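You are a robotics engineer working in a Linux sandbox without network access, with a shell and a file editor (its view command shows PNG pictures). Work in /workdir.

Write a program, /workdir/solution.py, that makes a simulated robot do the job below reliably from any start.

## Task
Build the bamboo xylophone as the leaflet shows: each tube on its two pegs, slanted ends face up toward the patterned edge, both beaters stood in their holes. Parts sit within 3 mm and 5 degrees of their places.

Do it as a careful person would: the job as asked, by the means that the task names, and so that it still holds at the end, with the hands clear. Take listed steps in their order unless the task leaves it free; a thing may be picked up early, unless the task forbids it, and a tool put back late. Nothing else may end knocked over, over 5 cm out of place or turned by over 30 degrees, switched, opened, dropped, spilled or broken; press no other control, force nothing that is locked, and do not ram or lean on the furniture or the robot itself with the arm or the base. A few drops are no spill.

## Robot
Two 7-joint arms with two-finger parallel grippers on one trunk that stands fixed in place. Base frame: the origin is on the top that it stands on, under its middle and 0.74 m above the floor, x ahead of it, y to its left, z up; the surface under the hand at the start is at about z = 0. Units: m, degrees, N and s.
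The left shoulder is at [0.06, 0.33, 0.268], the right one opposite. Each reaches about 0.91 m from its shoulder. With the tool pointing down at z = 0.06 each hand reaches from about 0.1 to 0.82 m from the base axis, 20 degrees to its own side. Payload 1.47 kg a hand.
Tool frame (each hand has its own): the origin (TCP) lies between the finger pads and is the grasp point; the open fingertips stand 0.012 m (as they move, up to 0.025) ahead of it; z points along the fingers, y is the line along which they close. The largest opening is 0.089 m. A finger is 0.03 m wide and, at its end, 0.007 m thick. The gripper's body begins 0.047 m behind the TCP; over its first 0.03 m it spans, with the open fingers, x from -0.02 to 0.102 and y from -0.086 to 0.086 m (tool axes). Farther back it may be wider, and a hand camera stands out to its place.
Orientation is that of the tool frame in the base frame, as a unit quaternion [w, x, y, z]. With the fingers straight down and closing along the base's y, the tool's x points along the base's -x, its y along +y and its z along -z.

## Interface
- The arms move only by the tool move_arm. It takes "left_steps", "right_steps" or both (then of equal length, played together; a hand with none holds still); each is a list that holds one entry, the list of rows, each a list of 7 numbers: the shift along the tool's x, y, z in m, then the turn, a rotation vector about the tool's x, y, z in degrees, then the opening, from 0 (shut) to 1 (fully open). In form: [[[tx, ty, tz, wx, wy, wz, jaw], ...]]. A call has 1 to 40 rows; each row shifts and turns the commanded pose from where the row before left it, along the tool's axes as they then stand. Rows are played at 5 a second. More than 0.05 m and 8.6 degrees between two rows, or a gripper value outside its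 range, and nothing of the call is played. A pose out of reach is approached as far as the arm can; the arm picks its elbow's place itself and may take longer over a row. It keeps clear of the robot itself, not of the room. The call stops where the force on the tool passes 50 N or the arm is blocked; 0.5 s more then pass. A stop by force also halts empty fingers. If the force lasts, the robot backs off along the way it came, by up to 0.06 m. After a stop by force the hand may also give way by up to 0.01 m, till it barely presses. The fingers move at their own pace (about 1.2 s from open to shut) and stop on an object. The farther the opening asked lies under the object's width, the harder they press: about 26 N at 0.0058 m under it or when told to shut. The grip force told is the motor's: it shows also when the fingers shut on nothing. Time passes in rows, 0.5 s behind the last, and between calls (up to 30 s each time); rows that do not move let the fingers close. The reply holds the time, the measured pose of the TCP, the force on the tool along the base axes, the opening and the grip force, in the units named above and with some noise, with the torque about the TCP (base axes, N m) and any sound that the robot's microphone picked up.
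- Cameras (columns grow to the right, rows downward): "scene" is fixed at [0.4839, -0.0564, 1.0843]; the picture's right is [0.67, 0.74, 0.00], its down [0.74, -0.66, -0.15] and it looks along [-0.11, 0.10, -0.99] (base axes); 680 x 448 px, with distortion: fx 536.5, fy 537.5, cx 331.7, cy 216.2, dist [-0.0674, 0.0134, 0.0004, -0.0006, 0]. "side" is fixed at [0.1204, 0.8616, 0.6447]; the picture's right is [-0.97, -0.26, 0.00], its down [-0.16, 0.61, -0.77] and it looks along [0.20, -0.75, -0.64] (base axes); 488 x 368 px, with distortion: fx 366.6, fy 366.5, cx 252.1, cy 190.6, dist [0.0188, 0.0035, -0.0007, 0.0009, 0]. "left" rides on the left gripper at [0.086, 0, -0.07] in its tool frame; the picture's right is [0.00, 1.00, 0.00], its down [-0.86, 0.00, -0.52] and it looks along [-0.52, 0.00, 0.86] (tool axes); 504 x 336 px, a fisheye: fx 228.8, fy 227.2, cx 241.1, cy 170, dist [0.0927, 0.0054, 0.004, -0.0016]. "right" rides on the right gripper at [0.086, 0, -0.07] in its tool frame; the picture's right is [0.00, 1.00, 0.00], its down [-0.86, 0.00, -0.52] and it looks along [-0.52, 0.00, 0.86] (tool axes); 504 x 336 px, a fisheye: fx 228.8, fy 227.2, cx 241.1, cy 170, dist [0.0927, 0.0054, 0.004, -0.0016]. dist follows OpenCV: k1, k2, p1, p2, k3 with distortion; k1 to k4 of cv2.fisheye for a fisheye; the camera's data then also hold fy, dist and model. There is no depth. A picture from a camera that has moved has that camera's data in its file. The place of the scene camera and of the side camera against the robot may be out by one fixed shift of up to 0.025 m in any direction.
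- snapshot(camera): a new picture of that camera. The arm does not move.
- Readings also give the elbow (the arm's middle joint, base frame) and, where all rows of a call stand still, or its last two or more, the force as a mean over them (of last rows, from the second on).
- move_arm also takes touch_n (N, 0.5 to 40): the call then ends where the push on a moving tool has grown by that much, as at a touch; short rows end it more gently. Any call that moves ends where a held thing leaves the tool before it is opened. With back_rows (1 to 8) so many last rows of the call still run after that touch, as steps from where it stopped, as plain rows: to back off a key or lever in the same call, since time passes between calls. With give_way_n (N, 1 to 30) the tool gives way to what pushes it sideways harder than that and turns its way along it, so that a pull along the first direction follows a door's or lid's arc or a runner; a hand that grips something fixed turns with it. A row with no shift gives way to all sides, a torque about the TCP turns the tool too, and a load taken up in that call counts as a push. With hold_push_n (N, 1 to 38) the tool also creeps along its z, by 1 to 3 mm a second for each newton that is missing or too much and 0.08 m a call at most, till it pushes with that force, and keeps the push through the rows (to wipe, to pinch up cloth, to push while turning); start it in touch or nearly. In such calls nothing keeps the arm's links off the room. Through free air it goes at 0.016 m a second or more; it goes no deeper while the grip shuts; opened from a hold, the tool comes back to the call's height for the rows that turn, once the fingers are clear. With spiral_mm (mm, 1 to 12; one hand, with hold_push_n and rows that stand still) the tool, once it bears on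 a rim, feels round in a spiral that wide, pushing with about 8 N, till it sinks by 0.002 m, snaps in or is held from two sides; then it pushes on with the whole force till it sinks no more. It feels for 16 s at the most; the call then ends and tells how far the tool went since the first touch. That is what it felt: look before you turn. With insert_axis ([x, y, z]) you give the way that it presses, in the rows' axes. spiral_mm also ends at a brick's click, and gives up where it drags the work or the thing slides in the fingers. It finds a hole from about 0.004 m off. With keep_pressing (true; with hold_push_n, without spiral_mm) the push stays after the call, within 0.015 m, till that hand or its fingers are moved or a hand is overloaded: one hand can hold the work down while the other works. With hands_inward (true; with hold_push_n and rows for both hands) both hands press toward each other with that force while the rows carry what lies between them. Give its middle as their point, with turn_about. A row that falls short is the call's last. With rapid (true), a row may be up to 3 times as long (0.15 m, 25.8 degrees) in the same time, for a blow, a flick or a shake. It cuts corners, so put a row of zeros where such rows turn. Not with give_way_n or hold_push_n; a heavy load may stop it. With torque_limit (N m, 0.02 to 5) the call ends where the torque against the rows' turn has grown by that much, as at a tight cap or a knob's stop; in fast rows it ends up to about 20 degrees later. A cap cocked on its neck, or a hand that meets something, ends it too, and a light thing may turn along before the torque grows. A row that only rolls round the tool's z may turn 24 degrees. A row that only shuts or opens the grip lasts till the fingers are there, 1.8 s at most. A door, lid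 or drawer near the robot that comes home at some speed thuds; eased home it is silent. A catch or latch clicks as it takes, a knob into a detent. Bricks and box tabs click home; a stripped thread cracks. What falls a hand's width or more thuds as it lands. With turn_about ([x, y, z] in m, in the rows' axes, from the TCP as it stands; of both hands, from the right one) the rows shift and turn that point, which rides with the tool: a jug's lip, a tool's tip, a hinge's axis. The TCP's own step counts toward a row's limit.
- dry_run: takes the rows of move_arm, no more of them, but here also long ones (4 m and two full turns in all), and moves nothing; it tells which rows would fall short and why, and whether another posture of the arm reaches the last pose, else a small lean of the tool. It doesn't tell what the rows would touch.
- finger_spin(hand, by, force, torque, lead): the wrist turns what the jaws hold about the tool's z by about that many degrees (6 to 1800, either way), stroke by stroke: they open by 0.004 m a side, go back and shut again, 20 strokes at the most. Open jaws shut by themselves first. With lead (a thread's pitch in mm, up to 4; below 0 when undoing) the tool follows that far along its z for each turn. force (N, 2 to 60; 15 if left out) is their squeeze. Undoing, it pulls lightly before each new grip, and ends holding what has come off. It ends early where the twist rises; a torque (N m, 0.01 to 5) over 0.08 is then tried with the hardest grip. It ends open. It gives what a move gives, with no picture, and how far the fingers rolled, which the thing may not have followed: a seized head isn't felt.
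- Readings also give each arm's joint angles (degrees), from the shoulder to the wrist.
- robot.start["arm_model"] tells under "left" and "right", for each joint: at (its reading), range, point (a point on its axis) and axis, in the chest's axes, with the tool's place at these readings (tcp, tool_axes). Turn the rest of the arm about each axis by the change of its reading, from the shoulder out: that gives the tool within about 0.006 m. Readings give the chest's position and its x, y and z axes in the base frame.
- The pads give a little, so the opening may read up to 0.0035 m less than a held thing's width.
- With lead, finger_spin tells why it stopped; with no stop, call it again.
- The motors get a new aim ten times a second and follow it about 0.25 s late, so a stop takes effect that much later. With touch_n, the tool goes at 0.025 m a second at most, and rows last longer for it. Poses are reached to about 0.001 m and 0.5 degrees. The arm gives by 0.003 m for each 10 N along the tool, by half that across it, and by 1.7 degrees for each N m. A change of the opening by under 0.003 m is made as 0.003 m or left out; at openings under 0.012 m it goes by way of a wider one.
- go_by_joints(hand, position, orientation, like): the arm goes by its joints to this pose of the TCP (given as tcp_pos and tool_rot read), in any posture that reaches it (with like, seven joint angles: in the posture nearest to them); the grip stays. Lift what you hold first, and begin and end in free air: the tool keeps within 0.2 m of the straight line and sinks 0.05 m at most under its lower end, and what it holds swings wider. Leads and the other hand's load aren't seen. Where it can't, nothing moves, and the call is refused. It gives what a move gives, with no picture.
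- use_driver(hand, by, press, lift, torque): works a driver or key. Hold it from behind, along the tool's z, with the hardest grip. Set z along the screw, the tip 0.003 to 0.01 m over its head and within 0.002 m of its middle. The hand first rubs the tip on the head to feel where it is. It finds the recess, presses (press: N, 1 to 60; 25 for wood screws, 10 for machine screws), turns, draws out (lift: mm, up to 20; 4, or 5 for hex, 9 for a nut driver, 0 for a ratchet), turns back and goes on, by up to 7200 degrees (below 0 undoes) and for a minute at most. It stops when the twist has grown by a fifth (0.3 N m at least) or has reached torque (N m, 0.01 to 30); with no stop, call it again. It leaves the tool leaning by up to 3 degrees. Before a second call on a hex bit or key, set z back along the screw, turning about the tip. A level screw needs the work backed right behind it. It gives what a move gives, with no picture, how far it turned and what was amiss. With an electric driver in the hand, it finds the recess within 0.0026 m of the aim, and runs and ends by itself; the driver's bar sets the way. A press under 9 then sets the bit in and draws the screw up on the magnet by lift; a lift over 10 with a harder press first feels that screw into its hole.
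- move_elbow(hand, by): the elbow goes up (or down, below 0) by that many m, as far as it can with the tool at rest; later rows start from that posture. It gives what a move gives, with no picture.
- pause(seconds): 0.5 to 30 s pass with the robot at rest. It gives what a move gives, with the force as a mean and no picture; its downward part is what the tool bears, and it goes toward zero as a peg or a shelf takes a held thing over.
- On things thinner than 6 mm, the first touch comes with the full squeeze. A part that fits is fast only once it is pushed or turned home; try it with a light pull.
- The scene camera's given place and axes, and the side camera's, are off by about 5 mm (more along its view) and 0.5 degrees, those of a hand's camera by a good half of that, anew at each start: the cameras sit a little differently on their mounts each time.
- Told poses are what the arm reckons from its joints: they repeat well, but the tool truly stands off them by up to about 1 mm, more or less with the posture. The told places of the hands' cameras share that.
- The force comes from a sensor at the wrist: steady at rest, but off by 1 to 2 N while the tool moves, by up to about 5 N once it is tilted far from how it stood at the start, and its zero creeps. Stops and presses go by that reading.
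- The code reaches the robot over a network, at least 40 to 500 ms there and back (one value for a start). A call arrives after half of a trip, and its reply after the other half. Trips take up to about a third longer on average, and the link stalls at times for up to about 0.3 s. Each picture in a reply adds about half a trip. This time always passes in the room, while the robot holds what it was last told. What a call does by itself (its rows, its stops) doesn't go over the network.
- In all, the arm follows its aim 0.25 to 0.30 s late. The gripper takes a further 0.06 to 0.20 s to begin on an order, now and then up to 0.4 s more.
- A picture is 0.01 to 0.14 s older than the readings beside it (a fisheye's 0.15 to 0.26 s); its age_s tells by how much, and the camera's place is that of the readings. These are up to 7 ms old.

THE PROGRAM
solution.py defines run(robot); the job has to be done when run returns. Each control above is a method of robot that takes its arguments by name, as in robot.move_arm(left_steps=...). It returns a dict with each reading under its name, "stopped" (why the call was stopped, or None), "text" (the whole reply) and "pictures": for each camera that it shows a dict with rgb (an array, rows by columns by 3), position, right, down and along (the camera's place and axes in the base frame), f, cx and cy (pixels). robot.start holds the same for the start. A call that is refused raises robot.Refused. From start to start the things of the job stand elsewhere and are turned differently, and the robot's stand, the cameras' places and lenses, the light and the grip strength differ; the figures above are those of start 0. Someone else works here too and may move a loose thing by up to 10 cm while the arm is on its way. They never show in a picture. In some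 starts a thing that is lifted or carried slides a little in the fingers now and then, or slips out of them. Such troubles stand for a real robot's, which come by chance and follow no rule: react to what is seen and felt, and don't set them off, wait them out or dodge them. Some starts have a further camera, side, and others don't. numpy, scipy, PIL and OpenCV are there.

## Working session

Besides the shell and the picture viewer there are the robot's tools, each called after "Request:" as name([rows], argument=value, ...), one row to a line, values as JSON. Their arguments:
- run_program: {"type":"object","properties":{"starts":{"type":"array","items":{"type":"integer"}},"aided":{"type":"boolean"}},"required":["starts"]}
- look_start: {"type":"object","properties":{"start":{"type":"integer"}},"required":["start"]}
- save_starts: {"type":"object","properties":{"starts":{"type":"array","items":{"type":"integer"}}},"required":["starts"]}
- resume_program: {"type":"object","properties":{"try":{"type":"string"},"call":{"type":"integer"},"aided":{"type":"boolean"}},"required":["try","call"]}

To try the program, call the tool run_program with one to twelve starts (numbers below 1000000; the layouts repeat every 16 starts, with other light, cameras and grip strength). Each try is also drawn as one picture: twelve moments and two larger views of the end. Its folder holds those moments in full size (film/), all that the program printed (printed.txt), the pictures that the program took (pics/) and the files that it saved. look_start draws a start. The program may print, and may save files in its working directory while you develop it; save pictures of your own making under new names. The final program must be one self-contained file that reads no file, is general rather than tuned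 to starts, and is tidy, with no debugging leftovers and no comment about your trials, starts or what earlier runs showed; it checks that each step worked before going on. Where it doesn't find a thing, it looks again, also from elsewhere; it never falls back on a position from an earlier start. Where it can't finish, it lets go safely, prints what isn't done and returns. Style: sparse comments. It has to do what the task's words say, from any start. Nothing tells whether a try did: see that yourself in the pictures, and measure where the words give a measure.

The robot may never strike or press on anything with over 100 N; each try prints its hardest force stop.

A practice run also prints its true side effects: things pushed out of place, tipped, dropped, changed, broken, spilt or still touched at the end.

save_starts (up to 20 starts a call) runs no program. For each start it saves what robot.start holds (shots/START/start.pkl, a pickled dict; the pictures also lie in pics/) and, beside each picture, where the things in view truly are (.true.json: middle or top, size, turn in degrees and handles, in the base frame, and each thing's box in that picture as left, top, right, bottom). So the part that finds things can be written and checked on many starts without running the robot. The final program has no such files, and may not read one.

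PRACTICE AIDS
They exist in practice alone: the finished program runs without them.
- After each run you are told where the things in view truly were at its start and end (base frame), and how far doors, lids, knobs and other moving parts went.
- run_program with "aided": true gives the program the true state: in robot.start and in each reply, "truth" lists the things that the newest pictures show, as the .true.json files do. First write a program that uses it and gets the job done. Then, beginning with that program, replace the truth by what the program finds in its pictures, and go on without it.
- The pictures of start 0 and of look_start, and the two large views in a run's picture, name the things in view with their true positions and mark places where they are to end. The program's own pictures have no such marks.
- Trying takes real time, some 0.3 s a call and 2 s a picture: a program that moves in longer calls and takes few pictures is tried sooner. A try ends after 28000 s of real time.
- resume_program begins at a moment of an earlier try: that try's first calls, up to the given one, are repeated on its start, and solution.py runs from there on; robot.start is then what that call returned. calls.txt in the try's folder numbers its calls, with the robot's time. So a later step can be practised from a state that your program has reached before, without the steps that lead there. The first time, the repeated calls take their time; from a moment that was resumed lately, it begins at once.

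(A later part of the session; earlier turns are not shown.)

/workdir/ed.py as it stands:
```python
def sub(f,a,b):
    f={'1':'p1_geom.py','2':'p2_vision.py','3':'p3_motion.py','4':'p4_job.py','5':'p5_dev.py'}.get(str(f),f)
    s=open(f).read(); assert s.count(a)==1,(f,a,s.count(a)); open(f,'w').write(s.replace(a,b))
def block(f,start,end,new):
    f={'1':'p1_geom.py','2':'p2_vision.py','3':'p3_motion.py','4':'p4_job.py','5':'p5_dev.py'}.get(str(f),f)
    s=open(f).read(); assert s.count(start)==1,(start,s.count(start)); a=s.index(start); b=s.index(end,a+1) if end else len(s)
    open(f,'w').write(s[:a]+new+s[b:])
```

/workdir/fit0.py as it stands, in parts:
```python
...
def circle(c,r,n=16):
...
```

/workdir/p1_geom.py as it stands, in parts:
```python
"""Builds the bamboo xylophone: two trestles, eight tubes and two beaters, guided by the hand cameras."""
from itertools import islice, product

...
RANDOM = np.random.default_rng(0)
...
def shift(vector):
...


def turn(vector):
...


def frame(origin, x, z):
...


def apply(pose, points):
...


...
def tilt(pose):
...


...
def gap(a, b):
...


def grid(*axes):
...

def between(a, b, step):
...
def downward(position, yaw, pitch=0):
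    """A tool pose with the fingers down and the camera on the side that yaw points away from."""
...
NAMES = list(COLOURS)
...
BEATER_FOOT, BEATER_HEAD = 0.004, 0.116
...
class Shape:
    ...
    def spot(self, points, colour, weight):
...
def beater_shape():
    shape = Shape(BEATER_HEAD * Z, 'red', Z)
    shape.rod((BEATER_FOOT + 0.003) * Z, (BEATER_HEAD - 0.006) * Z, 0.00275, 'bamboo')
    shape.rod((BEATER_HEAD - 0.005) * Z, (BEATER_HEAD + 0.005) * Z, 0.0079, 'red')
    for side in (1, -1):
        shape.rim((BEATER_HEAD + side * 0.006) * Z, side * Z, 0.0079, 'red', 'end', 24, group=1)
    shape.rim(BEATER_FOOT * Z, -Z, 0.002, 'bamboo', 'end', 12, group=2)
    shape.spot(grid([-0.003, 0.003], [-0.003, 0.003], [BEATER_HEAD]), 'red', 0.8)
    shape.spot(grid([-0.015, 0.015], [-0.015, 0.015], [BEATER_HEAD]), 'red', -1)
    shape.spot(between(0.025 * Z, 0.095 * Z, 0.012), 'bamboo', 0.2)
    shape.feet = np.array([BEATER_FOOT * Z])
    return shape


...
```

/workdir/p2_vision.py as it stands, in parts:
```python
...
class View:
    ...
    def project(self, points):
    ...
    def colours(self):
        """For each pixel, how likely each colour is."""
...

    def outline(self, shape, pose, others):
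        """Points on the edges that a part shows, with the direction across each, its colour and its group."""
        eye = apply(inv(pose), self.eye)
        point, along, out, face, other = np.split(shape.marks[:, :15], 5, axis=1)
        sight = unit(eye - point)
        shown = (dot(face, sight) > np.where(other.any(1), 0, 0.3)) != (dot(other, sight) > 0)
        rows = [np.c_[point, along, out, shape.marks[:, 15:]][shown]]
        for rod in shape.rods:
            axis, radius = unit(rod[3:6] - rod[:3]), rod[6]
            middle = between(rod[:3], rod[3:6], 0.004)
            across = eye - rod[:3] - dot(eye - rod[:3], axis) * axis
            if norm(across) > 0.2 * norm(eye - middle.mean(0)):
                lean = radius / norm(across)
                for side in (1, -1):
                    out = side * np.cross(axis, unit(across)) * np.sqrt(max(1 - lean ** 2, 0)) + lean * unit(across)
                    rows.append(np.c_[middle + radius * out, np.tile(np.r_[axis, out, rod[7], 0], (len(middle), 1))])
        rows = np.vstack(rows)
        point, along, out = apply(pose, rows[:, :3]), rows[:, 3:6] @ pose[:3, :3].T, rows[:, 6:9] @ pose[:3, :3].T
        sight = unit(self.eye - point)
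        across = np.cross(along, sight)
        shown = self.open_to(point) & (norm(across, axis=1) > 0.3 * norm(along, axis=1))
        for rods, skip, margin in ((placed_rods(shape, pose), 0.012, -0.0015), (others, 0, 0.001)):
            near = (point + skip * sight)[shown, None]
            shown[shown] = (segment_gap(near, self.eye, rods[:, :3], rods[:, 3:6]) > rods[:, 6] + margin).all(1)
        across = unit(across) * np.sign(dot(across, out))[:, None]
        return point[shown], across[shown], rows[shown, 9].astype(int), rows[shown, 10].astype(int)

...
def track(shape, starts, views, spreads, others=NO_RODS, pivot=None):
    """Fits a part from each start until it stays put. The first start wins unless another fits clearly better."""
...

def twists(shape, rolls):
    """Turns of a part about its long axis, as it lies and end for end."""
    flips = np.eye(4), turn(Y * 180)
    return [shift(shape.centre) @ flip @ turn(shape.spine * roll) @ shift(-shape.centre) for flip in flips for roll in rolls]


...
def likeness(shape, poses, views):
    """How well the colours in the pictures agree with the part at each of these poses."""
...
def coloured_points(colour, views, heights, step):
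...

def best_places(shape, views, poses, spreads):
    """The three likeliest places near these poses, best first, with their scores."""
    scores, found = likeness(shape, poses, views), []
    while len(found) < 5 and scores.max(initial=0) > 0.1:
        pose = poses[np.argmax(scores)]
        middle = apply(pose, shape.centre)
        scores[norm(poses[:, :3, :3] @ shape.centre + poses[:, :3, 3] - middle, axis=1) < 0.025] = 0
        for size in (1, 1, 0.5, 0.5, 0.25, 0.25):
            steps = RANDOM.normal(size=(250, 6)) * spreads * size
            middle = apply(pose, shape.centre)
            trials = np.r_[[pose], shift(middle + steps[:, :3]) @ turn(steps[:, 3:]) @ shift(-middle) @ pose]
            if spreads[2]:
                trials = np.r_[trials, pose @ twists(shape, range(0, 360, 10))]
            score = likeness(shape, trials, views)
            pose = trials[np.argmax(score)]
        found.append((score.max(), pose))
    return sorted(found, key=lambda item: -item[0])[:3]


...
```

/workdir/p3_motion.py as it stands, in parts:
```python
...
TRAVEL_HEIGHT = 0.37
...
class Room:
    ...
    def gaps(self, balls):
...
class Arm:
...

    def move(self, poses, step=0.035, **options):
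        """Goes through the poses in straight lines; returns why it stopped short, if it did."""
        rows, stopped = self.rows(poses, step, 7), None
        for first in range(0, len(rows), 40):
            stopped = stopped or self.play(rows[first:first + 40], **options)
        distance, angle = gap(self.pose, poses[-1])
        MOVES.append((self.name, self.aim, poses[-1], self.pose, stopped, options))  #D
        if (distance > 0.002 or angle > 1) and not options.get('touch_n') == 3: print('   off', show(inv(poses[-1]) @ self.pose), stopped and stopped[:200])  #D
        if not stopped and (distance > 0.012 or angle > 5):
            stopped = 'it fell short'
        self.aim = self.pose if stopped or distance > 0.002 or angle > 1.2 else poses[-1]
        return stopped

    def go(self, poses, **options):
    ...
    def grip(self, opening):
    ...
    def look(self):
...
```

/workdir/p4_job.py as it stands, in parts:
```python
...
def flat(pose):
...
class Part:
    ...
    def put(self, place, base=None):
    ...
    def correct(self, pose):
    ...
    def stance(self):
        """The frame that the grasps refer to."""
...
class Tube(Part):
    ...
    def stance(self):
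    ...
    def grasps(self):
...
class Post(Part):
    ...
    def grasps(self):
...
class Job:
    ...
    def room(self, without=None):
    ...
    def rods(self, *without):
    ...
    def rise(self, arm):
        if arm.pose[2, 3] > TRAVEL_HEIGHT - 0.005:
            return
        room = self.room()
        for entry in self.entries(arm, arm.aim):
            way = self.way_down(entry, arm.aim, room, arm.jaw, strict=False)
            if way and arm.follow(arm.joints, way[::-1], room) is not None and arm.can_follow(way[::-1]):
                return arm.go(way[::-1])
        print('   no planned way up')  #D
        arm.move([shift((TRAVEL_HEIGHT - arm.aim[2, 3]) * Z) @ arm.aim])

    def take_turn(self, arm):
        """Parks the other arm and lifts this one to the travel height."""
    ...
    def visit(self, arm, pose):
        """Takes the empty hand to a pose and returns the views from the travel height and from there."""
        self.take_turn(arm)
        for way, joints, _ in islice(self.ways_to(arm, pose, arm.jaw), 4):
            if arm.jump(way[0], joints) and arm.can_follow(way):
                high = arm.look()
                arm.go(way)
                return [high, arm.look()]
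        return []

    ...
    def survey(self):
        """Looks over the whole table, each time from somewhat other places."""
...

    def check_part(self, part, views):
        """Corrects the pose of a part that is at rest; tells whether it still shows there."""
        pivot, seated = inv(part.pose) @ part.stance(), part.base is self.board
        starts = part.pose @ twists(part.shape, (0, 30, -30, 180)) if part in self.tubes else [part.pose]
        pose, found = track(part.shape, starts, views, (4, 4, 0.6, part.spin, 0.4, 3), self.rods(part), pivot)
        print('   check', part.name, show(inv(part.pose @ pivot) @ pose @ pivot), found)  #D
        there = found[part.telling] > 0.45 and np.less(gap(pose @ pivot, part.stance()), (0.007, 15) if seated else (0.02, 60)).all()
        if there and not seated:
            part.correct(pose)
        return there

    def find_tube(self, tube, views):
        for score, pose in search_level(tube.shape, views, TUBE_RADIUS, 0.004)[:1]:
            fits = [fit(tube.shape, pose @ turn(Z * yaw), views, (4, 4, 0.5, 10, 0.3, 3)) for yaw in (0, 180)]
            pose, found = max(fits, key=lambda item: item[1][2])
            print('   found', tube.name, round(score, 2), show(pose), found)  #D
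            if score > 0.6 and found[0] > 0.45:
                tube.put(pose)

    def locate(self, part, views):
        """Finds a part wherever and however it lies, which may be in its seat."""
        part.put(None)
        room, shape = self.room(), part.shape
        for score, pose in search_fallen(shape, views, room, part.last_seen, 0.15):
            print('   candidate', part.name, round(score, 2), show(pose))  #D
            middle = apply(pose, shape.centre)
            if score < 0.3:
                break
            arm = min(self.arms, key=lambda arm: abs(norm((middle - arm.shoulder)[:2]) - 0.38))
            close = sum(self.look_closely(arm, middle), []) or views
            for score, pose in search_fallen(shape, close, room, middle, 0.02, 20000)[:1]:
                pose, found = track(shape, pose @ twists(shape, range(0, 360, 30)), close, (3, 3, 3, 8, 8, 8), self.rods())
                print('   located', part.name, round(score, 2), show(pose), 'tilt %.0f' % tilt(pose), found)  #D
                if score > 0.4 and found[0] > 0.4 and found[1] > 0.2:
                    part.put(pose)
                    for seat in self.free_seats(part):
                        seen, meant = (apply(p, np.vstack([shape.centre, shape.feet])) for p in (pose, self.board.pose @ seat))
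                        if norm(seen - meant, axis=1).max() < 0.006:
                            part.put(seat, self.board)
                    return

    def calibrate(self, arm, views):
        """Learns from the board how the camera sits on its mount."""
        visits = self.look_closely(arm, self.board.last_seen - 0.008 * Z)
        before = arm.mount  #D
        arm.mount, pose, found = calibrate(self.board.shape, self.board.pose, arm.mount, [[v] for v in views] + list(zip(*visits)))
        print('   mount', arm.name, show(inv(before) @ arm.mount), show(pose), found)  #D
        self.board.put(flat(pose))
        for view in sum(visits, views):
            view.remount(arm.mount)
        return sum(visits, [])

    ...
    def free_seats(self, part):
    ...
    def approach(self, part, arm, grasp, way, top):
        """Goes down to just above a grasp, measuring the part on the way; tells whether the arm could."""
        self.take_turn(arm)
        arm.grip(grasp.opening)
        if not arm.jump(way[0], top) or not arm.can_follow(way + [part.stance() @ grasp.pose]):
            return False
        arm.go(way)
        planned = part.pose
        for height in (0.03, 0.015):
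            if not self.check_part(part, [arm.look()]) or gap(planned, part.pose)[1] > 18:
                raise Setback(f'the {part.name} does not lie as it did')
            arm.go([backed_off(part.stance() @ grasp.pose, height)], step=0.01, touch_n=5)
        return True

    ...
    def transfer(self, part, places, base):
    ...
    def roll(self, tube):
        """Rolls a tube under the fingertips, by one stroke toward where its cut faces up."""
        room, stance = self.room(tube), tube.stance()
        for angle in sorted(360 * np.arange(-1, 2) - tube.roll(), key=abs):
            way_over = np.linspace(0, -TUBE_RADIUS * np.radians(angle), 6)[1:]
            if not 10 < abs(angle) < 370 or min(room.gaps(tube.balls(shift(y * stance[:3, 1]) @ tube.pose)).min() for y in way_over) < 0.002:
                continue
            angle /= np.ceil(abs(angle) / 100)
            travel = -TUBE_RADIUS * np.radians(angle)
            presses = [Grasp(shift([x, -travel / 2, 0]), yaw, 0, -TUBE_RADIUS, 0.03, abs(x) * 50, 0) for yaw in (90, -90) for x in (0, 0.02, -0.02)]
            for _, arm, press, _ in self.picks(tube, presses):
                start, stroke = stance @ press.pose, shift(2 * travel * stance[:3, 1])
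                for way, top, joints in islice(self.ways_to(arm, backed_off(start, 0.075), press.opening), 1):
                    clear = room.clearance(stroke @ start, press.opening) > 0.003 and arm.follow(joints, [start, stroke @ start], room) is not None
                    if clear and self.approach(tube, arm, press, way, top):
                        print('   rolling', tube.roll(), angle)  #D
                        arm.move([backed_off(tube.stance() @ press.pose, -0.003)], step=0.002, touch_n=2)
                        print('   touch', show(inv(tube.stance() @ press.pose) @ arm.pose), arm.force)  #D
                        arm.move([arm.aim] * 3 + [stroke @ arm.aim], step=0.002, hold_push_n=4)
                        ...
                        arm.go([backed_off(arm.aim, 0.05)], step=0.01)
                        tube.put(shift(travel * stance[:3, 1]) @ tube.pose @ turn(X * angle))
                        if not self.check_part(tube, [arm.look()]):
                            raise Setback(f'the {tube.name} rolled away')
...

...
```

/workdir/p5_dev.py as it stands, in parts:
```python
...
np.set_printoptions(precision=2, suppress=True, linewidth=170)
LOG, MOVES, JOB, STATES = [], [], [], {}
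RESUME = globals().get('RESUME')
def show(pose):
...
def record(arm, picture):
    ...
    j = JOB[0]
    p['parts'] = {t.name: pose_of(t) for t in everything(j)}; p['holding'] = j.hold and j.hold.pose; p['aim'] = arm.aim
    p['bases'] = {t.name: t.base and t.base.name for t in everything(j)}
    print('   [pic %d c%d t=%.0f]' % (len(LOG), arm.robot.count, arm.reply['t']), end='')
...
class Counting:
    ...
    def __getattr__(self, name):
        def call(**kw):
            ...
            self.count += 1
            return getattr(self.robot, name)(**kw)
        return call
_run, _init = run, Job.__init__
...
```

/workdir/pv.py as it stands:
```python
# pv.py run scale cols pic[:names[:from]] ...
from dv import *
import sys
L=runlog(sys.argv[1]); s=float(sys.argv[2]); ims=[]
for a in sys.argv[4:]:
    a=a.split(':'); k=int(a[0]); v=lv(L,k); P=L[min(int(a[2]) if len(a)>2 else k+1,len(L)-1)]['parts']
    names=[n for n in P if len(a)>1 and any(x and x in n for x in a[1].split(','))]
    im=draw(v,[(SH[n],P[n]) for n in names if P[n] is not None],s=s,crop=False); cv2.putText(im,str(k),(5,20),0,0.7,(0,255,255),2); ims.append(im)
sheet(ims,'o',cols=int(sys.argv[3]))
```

View /workdir/v/o.png

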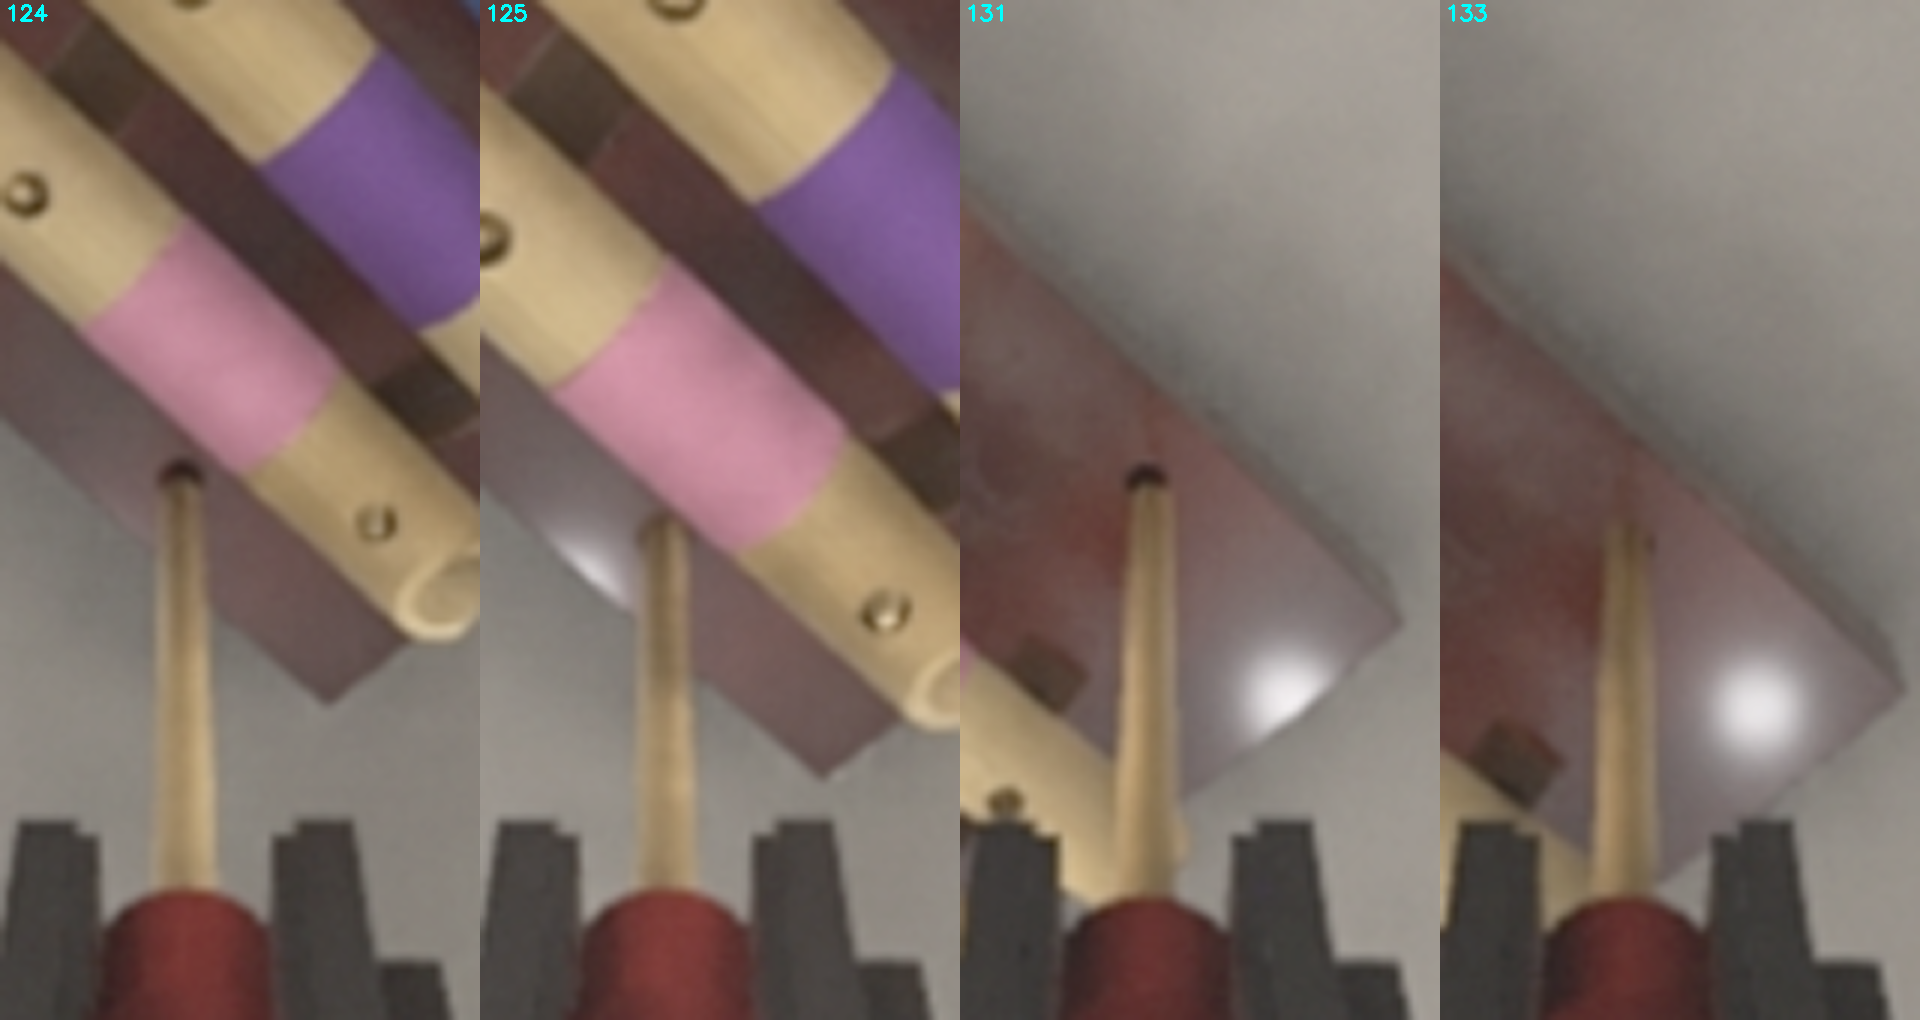

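```bash
cd /workdir && grep -ho 'located beater.*' runs/012*/dev.txt | cut -c1-120; python3 - <<'E'
from ed import *
block(2,"def best_places(","def calibrate(",'''def best_places(shape, rate, poses, spreads):
    """The three best rated places near these poses, best first, with their scores."""
    scores, found = rate(poses), []
    while len(found) < 6 and scores.max(initial=0) > 0.1:
        pose = poses[np.argmax(scores)]
        scores[norm(centres(shape, poses) - centres(shape, pose), axis=1) < 0.025] = 0
        for size in (1, 1, 0.5, 0.5, 0.25, 0.25):
            steps, middle = RANDOM.normal(size=(250, 6)) * spreads * size, centres(shape, pose)
            trials = np.r_[[pose], shift(middle + steps[:, :3]) @ turn(steps[:, 3:]) @ shift(-middle) @ pose]
            if spreads[2]:
                trials = np.r_[trials, pose @ twists(shape, range(0, 360, 10))]
            score = rate(trials)
            pose = trials[np.argmax(score)]
        found.append((score.max(), pose))
    return sorted(found, key=lambda item: -item[0])[:3]


def search_level(shape, views, height, step):
    """Searches for a part that lies level with its centre at a known height."""
    seeds = coloured_points(shape.colour, views, [height], step)
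    poses = shift(seeds)[:, None] @ turn(grid([0], [0], range(0, 360, 10))) @ shift(-shape.centre)
    return best_places(shape, lambda trials: likeness(shape, trials, views), poses.reshape(-1, 4, 4), np.array([step, step, 0, 0, 0, 6]))


def search_fallen(shape, views, room, near, radius, count=60000):
    """Searches for a part in any attitude, most closely around a point, but not inside what is known to be there."""
    def free(points):
        return (room.gaps(np.c_[points, np.zeros(len(points))]) > 0.005) & (points[:, 2] > 0.005) & (points[:, 2] < 0.15)

    seeds = coloured_points(shape.colour, views, np.arange(0.007, 0.15, 0.006), 0.006)
    seeds = seeds[free(seeds)]
    if not len(seeds):
        return []
    weight = 1 / (1 + (norm((seeds - near)[:, :2], axis=1) / radius) ** 4)
    seeds = RANDOM.choice(seeds, count, p=weight / weight.sum())
    yaw, roll = RANDOM.uniform(-180, 180, (2, count, 1))
    pitch = RANDOM.normal(size=(count, 1)) * RANDOM.choice([3, 15, 60], (count, 1))
    level = inv(frame(shape.centre, shape.spine, np.cross(shape.spine, Y)))
    poses = shift(seeds) @ turn(Z * yaw) @ turn(Y * pitch) @ turn(X * roll) @ level
    return best_places(shape, lambda trials: likeness(shape, trials, views) * free(centres(shape, trials)), poses, np.array([0.004] * 3 + [4] * 3))


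''')
sub(2,"def twists(shape, rolls):",'''def centres(shape, poses):
    return poses[..., :3, :3] @ shape.centre + poses[..., :3, 3]


def twists(shape, rolls):''')
block(4,"    def check_part(","    def find_tube(",'''    def check_part(self, part, views, twisted=False):
        """Corrects the pose of a part that is at rest; tells whether it still shows there."""
        pivot, seated = inv(part.pose) @ part.stance(), part.base is self.board
        starts = part.pose @ twists(part.shape, (0, 30, -30, 180)) if twisted else [part.pose]
        pose, found = track(part.shape, starts, views, (4, 4, 0.6, part.spin, 0.4, 3), self.rods(part), pivot)
        print('   check', part.name, show(inv(part.pose @ pivot) @ pose @ pivot), found)  #D
        there = found[part.telling] > 0.45 and gap(pose @ pivot, part.stance())[0] < (0.005 if seated else 0.02)
        if there and not seated:
            part.correct(pose)
        return there

''')
sub(4,"if not self.check_part(part, [arm.look()]) or gap(planned","if not self.check_part(part, [arm.look()], part in self.tubes) or gap(planned")
sub(4,"self.check_part(tube, [arm.look()])","self.check_part(tube, [arm.look()], twisted=True)")
sub(4,"""                arm.go(way)
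                return [high, arm.look()]""","""                arm.move(way, step=0.035)
                return [high, arm.look()]""".replace(", step=0.035",""))
sub(4,"""                return arm.go(way[::-1])
        print('   no planned way up')  #D
        arm.move([shift((TRAVEL_HEIGHT - arm.aim[2, 3]) * Z) @ arm.aim])
""","""                arm.move(way[::-1])
                break
        if arm.pose[2, 3] < TRAVEL_HEIGHT - 0.005:
            print('   no planned way up')  #D
            arm.move([shift((TRAVEL_HEIGHT - arm.aim[2, 3]) * Z) @ arm.aim])
""")
sub(4,"if score > 0.4 and found[0] > 0.4 and found[1] > 0.2:","if score > 0.4 and found[part.telling] > 0.65 and found[:2].min() > 0.25:")
E
cat > t5.py <<'E'
def TEST(job):
    arm, part = job.arms[0], job.beaters[0]
    arm.go([shift([-0.06, 0.03, 0.0]) @ arm.aim])
    job.hold = None; part.put(arm.pose @ inv(arm.pose) @ part.pose); part.put(None)
    arm.grip(0.03); arm.robot.pause(seconds=3)
    views = sum(job.survey().values(), [])
    job.locate(part, views)
    st = part.stance()
    for x, yaw in ((-0.11, 90), (-0.11, 0), (-0.11, -90), (-0.06, 90), (0, 90), (0, -90)):
        pose = flat(st) @ downward([x, 0, 0.075], yaw) @ shift(0.07 * X)
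        job.visit(arm, pose)
    job.take_turn(arm)
    raise SystemExit
E
python3 rs.py 012_start11 549 t5.py
```

```text
located beater 1 0.97 [ 385.07 -158.23  227.38   49.29   21.19  176.93] tilt 159 [0.25 0.15 0.24]
located beater 1 0.82 [ 586.   -585.    156.23  -85.24  -10.3   -95.59] tilt 96 [0.06 0.34 0.24]
located beater 1 0.86 [ 720.84 -125.41   19.75  -30.29  -44.52   40.67] tilt 57 [0.31 0.61 0.53]
located beater 2 0.97 [ 393.86 -272.29  217.37 -133.52    7.56  149.6 ] tilt 149 [0.12 0.5  0.21]
located beater 2 0.96 [ 333.96 -269.    214.47   34.49  -24.8  -164.42] tilt 151 [0.14 0.17 0.19]
located beater 2 0.99 [ 455.95 -285.18  188.13 -133.24  -13.95  116.89] tilt 116 [0.28 0.41 0.33]
located beater 1 0.76 [ 507.71 -778.53   54.67   72.72   10.2     9.91] tilt 14 [0.09 0.16 0.22]
located beater 1 0.8 [ 619.08 -487.09  152.37 -151.13  -46.52 -110.28] tilt 104 [0.08 0.09 0.17]
located beater 1 0.95 [ 462.63 -154.75  101.3    74.46   -3.29   83.29] tilt 83 [0.21 0.72 0.23]
located beater 2 0.98 [ 369.79 -331.42  139.39 -173.49   -3.89   94.14] tilt 94 [0.26 0.7  0.  ]
located beater 2 0.94 [ 554.12 -614.41  143.44  -22.87  -63.12 -145.97] tilt 112 [0.01 0.42 0.62]
located beater 2 0.79 [ 432.52 -810.97  178.55   71.84   10.53 -102.32] tilt 102 [0.06 0.   0.35]
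located beater 1 0.97 [ 378.93 -310.64   43.78  126.62   45.94   17.16] tilt 48 [0.25 0.7  0.25]
located beater 1 0.96 [ 473.86 -197.84   54.36 -163.04  -58.7    -8.73] tilt 59 [0.33 0.81 0.  ]
located beater 1 0.86 [ 294.46 -875.36  159.7    48.72  -74.04  151.19] tilt 104 [0.05 0.01 0.59]
located beater 2 0.97 [ 346.19 -275.61  217.84 -126.61   31.76  165.87] tilt 146 [0.07 0.67 0.19]
located beater 2 0.98 [ 354.59 -100.8   114.73   57.39  -83.69   34.46] tilt 85 [0.26 0.91 0.  ]
located beater 2 0.98 [ 282.39 -168.08   60.82 -115.36   17.93  -55.32] tilt 57 [0.62 0.5  0.  ]
located beater 1 0.95 [ 334.2  -199.27  231.93 -158.23    6.92 -160.9 ] tilt 160 [0.08 0.79 0.07]
located beater 1 0.74 [ 628.52 -572.68  194.45 -175.07   36.74 -162.8 ] tilt 140 [0.02 0.17 0.18]
located beater 1 0.94 [ 321.06 -324.28   87.79  -10.05   32.37  -65.28] tilt 69 [0.69 0.71 0.  ]
located beater 2 0.97 [ 403.73 -261.18  229.18 -131.55   -2.77  149.96] tilt 150 [0.18 0.51 0.3 ]
located beater 2 0.96 [ 338.75 -164.5   197.31  124.97   33.58 -177.46] tilt 146 [0.15 0.   0.25]
located beater 2 0.74 [ 499.12 -883.06  187.8   -85.17   69.47  130.1 ] tilt 103 [0.03 0.05 0.  ]
located beater 1 0.97 [ 397.18 -179.78  231.66 -148.15  -28.83 -174.38] tilt 151 [0.18 0.38 0.31]
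located beater 1 0.64 [ 496.76 -600.99  219.62  -55.75  -61.12  169.68] tilt 118 [0.06 0.1  0.32]
located beater 1 0.92 [ 445.49 -213.87  111.28   81.62   18.67   76.56] tilt 77 [0.31 0.84 0.62]
located beater 2 0.96 [ 397.56 -177.64  231.56  124.48    5.62 -150.41] tilt 150 [0.17 0.45 0.22]
located beater 2 0.91 [ 701.7  -153.61   50.32 -160.41   66.54   26.93] tilt 69 [0.27 0.73 0.33]
located beater 1 0.97 [ 395.82 -179.8   228.92 -156.38  -25.65 -171.14] tilt 153 [0.13 0.69 0.36]
located beater 1 0.96 [ 329.38 -147.07  192.95   33.53   13.07  138.77] tilt 137 [0.22 0.12 0.23]
located beater 1 0.82 [ 719.31 -571.4    30.61   82.87    1.03   -9.7 ] tilt 10 [0.1  0.28 0.  ]
located beater 2 0.96 [ 401.79 -252.32   19.53  -42.63  -27.8     2.85] tilt 28 [0.  0.5 0.5]
located beater 2 0.99 [ 351.54 -112.79  140.05   53.32   84.62  140.84] tilt 94 [0.3  0.67 0.  ]
located beater 2 0.76 [ 707.45 -542.41  253.55  -78.61   21.99 -177.57] tilt 158 [0.07 0.3  0.07]
located beater 1 0.99 [ 371.16 -339.17   94.47 -174.7     5.01   76.03] tilt 76 [0.68 0.57 0.  ]
located beater 2 0.96 [ 401.29 -270.41   25.17 -131.17   -7.49   35.35] tilt 36 [0.  0.5 0. ]
located beater 2 0.8 [ 652.76 -460.61   95.72  154.07  -37.55  -67.54] tilt 72 [0.24 0.44 0.11]
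located beater 2 0.87 [708.43 -31.49  61.67 120.34 -16.75 -95.59] tilt 95 [0.22 0.75 0.53]
located beater 1 0.97 [ 388.5  -168.     18.64  -37.33    7.29   32.73] tilt 33 [0.1  0.56 0.  ]
located beater 1 0.98 [ 386.01 -166.42  217.23 -135.43  -30.67 -169.18] tilt 148 [0.17 0.38 0.22]
located beater 1 0.99 [486.51 -27.73 -66.46 138.62  36.21 -25.16] tilt 43 [0.25 0.   0.  ]
located beater 2 0.96 [ 389.35 -284.5   197.32 -125.2    26.92  146.05] tilt 138 [0.2  0.1  0.35]
located beater 2 0.96 [ 405.41 -273.99   37.39  133.64   40.67    3.59] tilt 41 [0.04 0.62 0.  ]
located beater 2 0.94 [ 462.64 -163.76   84.88   78.91   -1.71   75.77] tilt 76 [0.25 0.64 0.  ]
located beater 1 0.96 [ 399.4  -257.09   24.32 -124.82   -5.67   28.88] tilt 29 [0.1  0.61 0.  ]
located beater 1 0.96 [ 390.96 -161.7    30.91  -26.15   -0.63   38.43] tilt 38 [0.14 0.29 0.  ]
located beater 1 0.76 [ 735.6  -576.52   37.46  176.4    16.77   -2.01] tilt 17 [0.16 0.3  0.43]
located beater 2 0.97 [ 386.77 -168.13   27.21  144.63   -7.46  -33.02] tilt 34 [0.14 0.78 0.  ]
located beater 2 0.75 [ 678.93 -516.13  256.34  -91.8   -27.84 -170.66] tilt 151 [0.09 0.2  0.  ]
located beater 2 0.82 [ 641.09 -608.19   12.39  -89.7   -11.54  -35.66] tilt 37 [0.01 0.19 0.37]
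located beater 2 0.99 [450.81 -30.74 126.93 -97.54   3.99  85.62] tilt 86 [0.29 0.43 0.  ]
located beater 2 0.99 [258.   -14.12  50.62 -49.63  31.53 -30.55] tilt 43 [0.89 0.6  0.  ]
located beater 2 0.99 [228.62 -18.03  97.93  10.03  70.27   8.49] tilt 70 [0.52 0.45 0.19]
located beater 2 0.98 [376.07 166.23   0.27 -19.    -1.79 -15.03] tilt 15 [0.41 0.67 0.  ]
located beater 2 0.99 [ 355.07  -11.93   20.41 -132.29    7.4     5.24] tilt 9 [0.8  0.79 0.  ]
located beater 2 0.99 [347.95 -17.96  19.42 -37.22  -5.03   2.52] tilt 6 [0.86 0.9  0.  ]
located beater 2 0.98 [ 377.15  165.94   -0.   -173.81   -4.38   14.41] tilt 15 [0.34 0.69 0.  ]
located beater 2 0.99 [235.45 -16.78  82.47  91.27  -1.45  61.72] tilt 62 [0.51 0.48 0.8 ]
located beater 2 0.99 [342.03  -9.34  20.12  44.    -4.03   0.55] tilt 4 [0.62 0.75 0.  ]
located beater 2 0.99 [364.04  -9.11  22.46 121.62   4.13 -13.05] tilt 14 [0.8  0.72 0.  ]
located beater 2 0.98 [ 376.73  167.21    0.81 -167.64   -6.19   13.33] tilt 15 [0.4  0.67 0.  ]
located beater 2 0.99 [244.22   6.21 203.83  79.     3.48 125.59] tilt 126 [0.15 0.45 0.46]
located beater 2 0.98 [377.9  166.68  -0.1   17.77   6.8  -13.04] tilt 15 [0.34 0.68 0.  ]
located beater 2 0.95 [307.26 108.99  59.32 -30.05 -33.6  -55.05] tilt 62 [0.14 0.78 0.  ]
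located beater 2 0.99 [419.25 -22.06  54.9  125.23  33.05 -33.41] tilt 46 [0.89 0.56 0.  ]
located beater 2 0.98 [376.17 169.38   0.13 -69.1  -11.41  -7.58] tilt 14 [0.34 0.7  0.  ]
located beater 2 0.99 [388.52 -13.38  32.03 121.38  13.25 -22.78] tilt 26 [0.8  0.59 0.  ]
```

Request:
resume_program(try="012_start11", call=549)

```text
start 11: the program ran to its end; ended at 1172 s after 81 calls; force stops 0; side effects: none; picture: runs/013_start11/film.png
truly, at the start (base frame, m): xylophone board middle [0.341, 0.082, 0.009], turned -93.0 degrees; trestle middle [0.329, -0.261, 0.07], turned -89.0 degrees; beater middle [0.328, -0.137, 0.063], turned -89.0 degrees; trestle middle [0.377, -0.26, 0.07], turned -89.0 degrees; beater middle [0.376, -0.136, 0.063], turned -89.0 degrees; pink banded bamboo tube middle [0.391, 0.4, 0.009], turned -73.0 degrees; purple banded bamboo tube middle [0.212, -0.229, 0.009], turned 79.0 degrees; blue banded bamboo tube middle [0.543, 0.11, 0.009], turned -162.0 degrees; teal banded bamboo tube middle [0.35, 0.53, 0.009], turned -167.0 degrees; green banded bamboo tube middle [0.169, -0.077, 0.009], turned -21.0 degrees; yellow banded bamboo tube middle [0.169, 0.119, 0.009], turned -148.0 degrees; orange banded bamboo tube middle [0.285, 0.273, 0.009], turned 91.0 degrees; red banded bamboo tube middle [0.229, 0.329, 0.009], turned -101.0 degrees; lantern leaflet middle [0.551, -0.28, 0.133], turned 90.0 degrees; trestle stand middle [0.352, -0.247, 0.009], turned -89.0 degrees; lantern roof middle [0.75, -0.08, 0.031], turned 90.0 degrees
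truly, at the end (base frame, m): xylophone board middle [0.341, 0.082, 0.009], turned -93.0 degrees; trestle middle [0.302, 0.082, 0.07], turned -100.0 degrees; beater middle [0.326, -0.136, 0.063], turned -89.0 degrees; trestle middle [0.381, 0.078, 0.07], turned -87.0 degrees; beater middle [0.393, -0.053, 0.024], turned 179.0 degrees; pink banded bamboo tube middle [0.346, 0.18, 0.066], turned -93.0 degrees; purple banded bamboo tube middle [0.345, 0.151, 0.074], turned -93.0 degrees; blue banded bamboo tube middle [0.344, 0.124, 0.082], turned -93.0 degrees; teal banded bamboo tube middle [0.343, 0.096, 0.09], turned -93.0 degrees; green banded bamboo tube middle [0.341, 0.067, 0.098], turned -93.0 degrees; yellow banded bamboo tube middle [0.339, 0.04, 0.106], turned -93.0 degrees; orange banded bamboo tube middle [0.338, 0.012, 0.114], turned -93.0 degrees; red banded bamboo tube middle [0.337, -0.016, 0.122], turned -93.0 degrees; trestle stand middle [0.352, -0.247, 0.009], turned -89.0 degrees; lantern leaflet middle [0.551, -0.28, 0.133], turned 90.0 degrees

cpu 13 pics 18
```

```bash
cd /workdir && sed 's/\[pic [^]]*\]//g' runs/013_start11/dev.txt | cut -c1-200; python3 pv.py 013_start11 1.3 3 9:'beater 1':17 11:'beater 1':17 13 15 17
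```

```text
                     candidate beater 1 0.93 [ 432.55  -12.98  163.67   13.18   61.27 -170.96]
               located beater 1 0.99 [452.01 -14.33 146.77  91.67  -8.7  -95.67] tilt 96 [0.26 0.51 0.  ]
   candidate beater 1 0.89 [280.98 -29.05  36.63 109.53  -3.13  30.45]
               located beater 1 0.99 [ 257.51  -11.45   52.39 -135.76  -32.45  -30.24] tilt 43 [0.89 0.56 0.  ]
   candidate beater 1 0.86 [ 416.63 -195.99   85.24  -28.4   -67.8    -5.58]
               located beater 1 0.99 [ 371.22    6.39   43.51 -164.18   11.74 -107.58] tilt 107 [0.96 0.93 0.  ]
```

View /workdir/v/o.png

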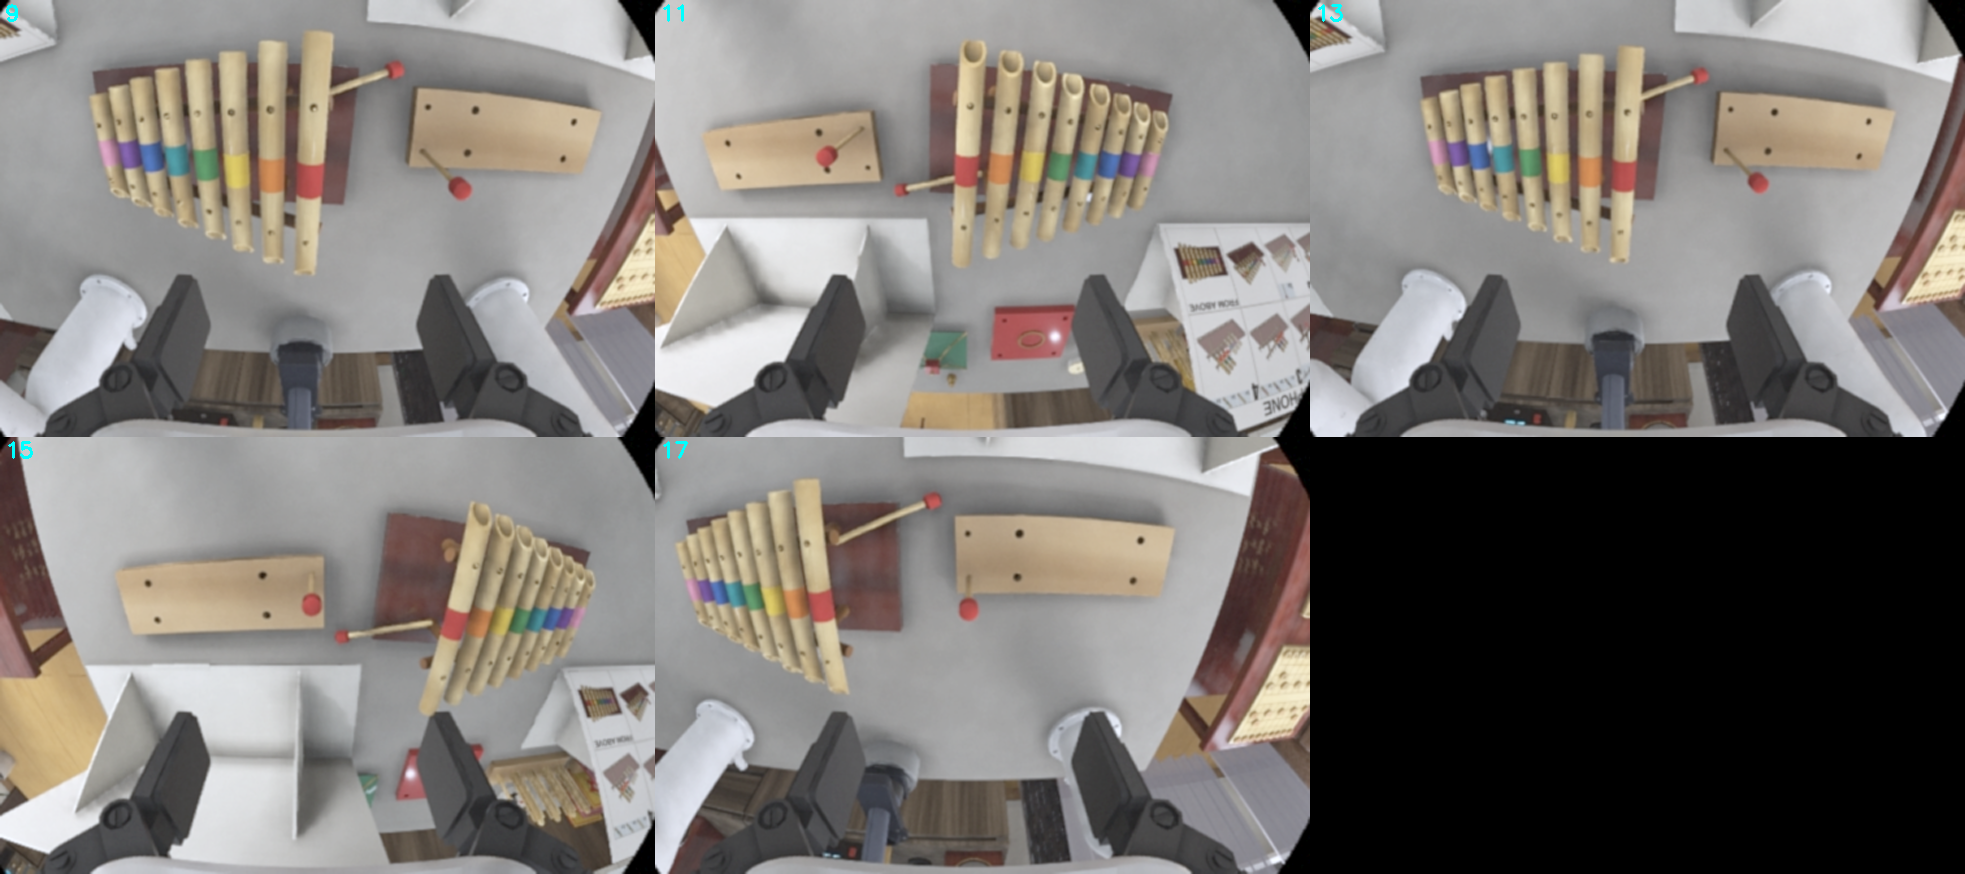

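```bash
cd /workdir && python3 - <<'E'
from ed import *
sub(1,"from itertools import","from copy import copy\nfrom itertools import")
sub(2,"    def outline(self, shape, pose, others):",'''    def ignoring(self, rods):
        """A copy in which these rods have no colour."""
        view, kept = copy(self), np.ones(self.rgb.shape[:2], np.uint8)
        for rod in rods:
            for point in between(rod[:3], rod[3:6], 0.004):
                radius = (rod[6] + 0.002) * self.lens['f'] / norm(point - self.eye) + 1.5
                cv2.circle(kept, [int(round(value)) for value in self.project(point)], int(radius), 0, -1)
        view.odds = self.colours() * kept[..., None]
        return view

    def outline(self, shape, pose, others):''')
sub(2,'''def search_fallen(shape, views, room, near, radius, count=60000):
    """Searches for a part in any attitude, most closely around a point, but not inside what is known to be there."""
    def free(points):
        return (room.gaps(np.c_[points, np.zeros(len(points))]) > 0.005) & (points[:, 2] > 0.005) & (points[:, 2] < 0.15)

    seeds = coloured_points(shape.colour, views, np.arange(0.007, 0.15, 0.006), 0.006)
    seeds = seeds[free(seeds)]
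''','''def search_fallen(shape, views, others, near, radius, count=60000):
    """Searches for a part in any attitude, most closely around a point. The others are the rods of the known parts."""
    views = [view.ignoring(others[others[:, 7] == NAMES.index(shape.colour)]) for view in views]
    seeds = coloured_points(shape.colour, views, np.arange(0.007, 0.15, 0.006), 0.006)
''')
sub(2,"best_places(shape, lambda trials: likeness(shape, trials, views) * free(centres(shape, trials)), poses,","best_places(shape, views, poses,")
sub(2,"best_places(shape, lambda trials: likeness(shape, trials, views), poses","best_places(shape, views, poses")
sub(2,'''def best_places(shape, rate, poses, spreads):
    """The three best rated places near these poses, best first, with their scores."""
    scores, found = rate(poses), []''','''def best_places(shape, views, poses, spreads):
    """The three likeliest places near these poses, best first, with their scores."""
    scores, found = likeness(shape, poses, views), []''')
sub(2,"score = rate(trials)","score = likeness(shape, trials, views)")
sub(4,"room, shape = self.room(), part.shape\n        for score, pose in search_fallen(shape, views, room,","shape, others = part.shape, self.rods()\n        for score, pose in search_fallen(shape, views, others,")
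sub(4,"search_fallen(shape, close, room, middle","search_fallen(shape, close, others, middle")
sub(4,"(3, 3, 3, 8, 8, 8), self.rods())","(3, 3, 3, 8, 8, 8), others)")
sub(1,"    shape.spot(between(0.025 * Z, 0.095 * Z, 0.012), 'bamboo', 0.2)\n","""    stick = between(0.022 * Z, 0.1 * Z, 0.008)
    shape.spot(stick, 'bamboo', 0.6)
    shape.spot(stick[::2, None] + grid([-0.006, 0.006], [-0.006, 0.006], [0]), 'bamboo', -0.5)
""")
sub(1,"[BEATER_HEAD]), 'red', 0.8)","[BEATER_HEAD]), 'red', 0.6)")
sub(5,"""            return getattr(self.robot, name)(**kw)
""","""            reply = getattr(self.robot, name)(**kw)
            if name == 'snapshot' and reply.get('truth'):
                j = JOB[0]; truth = reply['truth']; truth = truth['things'] if isinstance(truth, dict) else truth
                TRUTH[:] = truth
            return reply
""")
sub(5,"LOG, MOVES, JOB, STATES = [], [], [], {}","LOG, MOVES, JOB, STATES, TRUTH = [], [], [], {}, []")
sub(5,"p['aim'] = arm.aim\n","p['aim'] = arm.aim; p['truth'] = list(TRUTH)\n")
E
cat > t6.py <<'E'
def truth_of(part):
    mid = apply(part.pose, 0.063 * Z)
    t = min([t for t in TRUTH if t['name'] == 'beater'], key=lambda t: norm(t['centre'] - mid))
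    print('      TRUE - est', (t['centre'] - mid) * 1000, 'tilt', t['tilt'], 'est', round(tilt(part.pose), 1), t['foot_top_z'], t['centre'])
def TEST(job):
    old = Job.check_hold
    def check_hold(self):
        view = old(self); truth_of(self.hold.part); return view
    Job.check_hold = check_hold
    old2 = Job.check_part
    def check_part(self, part, *a, **k):
        ok = old2(self, part, *a, **k); truth_of(part); return True
    Job.check_part = check_part
    job.hold = None
    for k in range(3):
        for part in job.beaters:
            if k: part.put(part.pose)
            job.failed += [(part, a, g) for a in job.arms for g in part.grasps() if RANDOM.random() < 0.6]
            job.transfer(part, [s for s in part.seats if not k and s in job.free_seats(part) or k and gap(job.board.pose @ s, part.pose)[0] < 0.02] if k else job.free_seats(part), job.board)
    raise SystemExit
E
sed -i 's/not k and s in job.free_seats(part) or k and //' t6.py; python3 rs.py 012_start11 542 t6.py
```

```text
(no output)
```

Request:
resume_program(try="012_start11", call=542, aided=true)

```text
start 11: the program ran to its end; ended at 1418 s after 255 calls; force stops 0; side effects: none; picture: runs/014_start11/film.png
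truly, at the start (base frame, m): xylophone board middle [0.341, 0.082, 0.009], turned -93.0 degrees; trestle middle [0.329, -0.261, 0.07], turned -89.0 degrees; beater middle [0.328, -0.137, 0.063], turned -89.0 degrees; trestle middle [0.377, -0.26, 0.07], turned -89.0 degrees; beater middle [0.376, -0.136, 0.063], turned -89.0 degrees; pink banded bamboo tube middle [0.391, 0.4, 0.009], turned -73.0 degrees; purple banded bamboo tube middle [0.212, -0.229, 0.009], turned 79.0 degrees; blue banded bamboo tube middle [0.543, 0.11, 0.009], turned -162.0 degrees; teal banded bamboo tube middle [0.35, 0.53, 0.009], turned -167.0 degrees; green banded bamboo tube middle [0.169, -0.077, 0.009], turned -21.0 degrees; yellow banded bamboo tube middle [0.169, 0.119, 0.009], turned -148.0 degrees; orange banded bamboo tube middle [0.285, 0.273, 0.009], turned 91.0 degrees; red banded bamboo tube middle [0.229, 0.329, 0.009], turned -101.0 degrees; lantern leaflet middle [0.551, -0.28, 0.133], turned 90.0 degrees; trestle stand middle [0.352, -0.247, 0.009], turned -89.0 degrees; lantern roof middle [0.75, -0.08, 0.031], turned 90.0 degrees
truly, at the end (base frame, m): xylophone board middle [0.341, 0.082, 0.009], turned -93.0 degrees; trestle middle [0.302, 0.082, 0.07], turned -100.0 degrees; beater middle [0.378, 0.208, 0.063], turned -49.0 degrees; trestle middle [0.381, 0.078, 0.07], turned -87.0 degrees; beater middle [0.324, 0.21, 0.063], turned -49.0 degrees; pink banded bamboo tube middle [0.347, 0.18, 0.066], turned -93.0 degrees; purple banded bamboo tube middle [0.345, 0.151, 0.074], turned -93.0 degrees; blue banded bamboo tube middle [0.344, 0.124, 0.082], turned -93.0 degrees; teal banded bamboo tube middle [0.343, 0.096, 0.09], turned -93.0 degrees; green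 banded bamboo tube middle [0.341, 0.067, 0.098], turned -93.0 degrees; yellow banded bamboo tube middle [0.339, 0.04, 0.106], turned -93.0 degrees; orange banded bamboo tube middle [0.338, 0.012, 0.114], turned -93.0 degrees; red banded bamboo tube middle [0.337, -0.016, 0.122], turned -93.0 degrees; xylophone leaflet middle [0.559, 0.48, 0.133], turned -90.0 degrees; grooved post middle [0.715, 0.275, 0.073], turned 90.0 degrees; spindle middle [0.715, 0.235, 0.047], turned 90.0 degrees

cpu 18 pics 56
```

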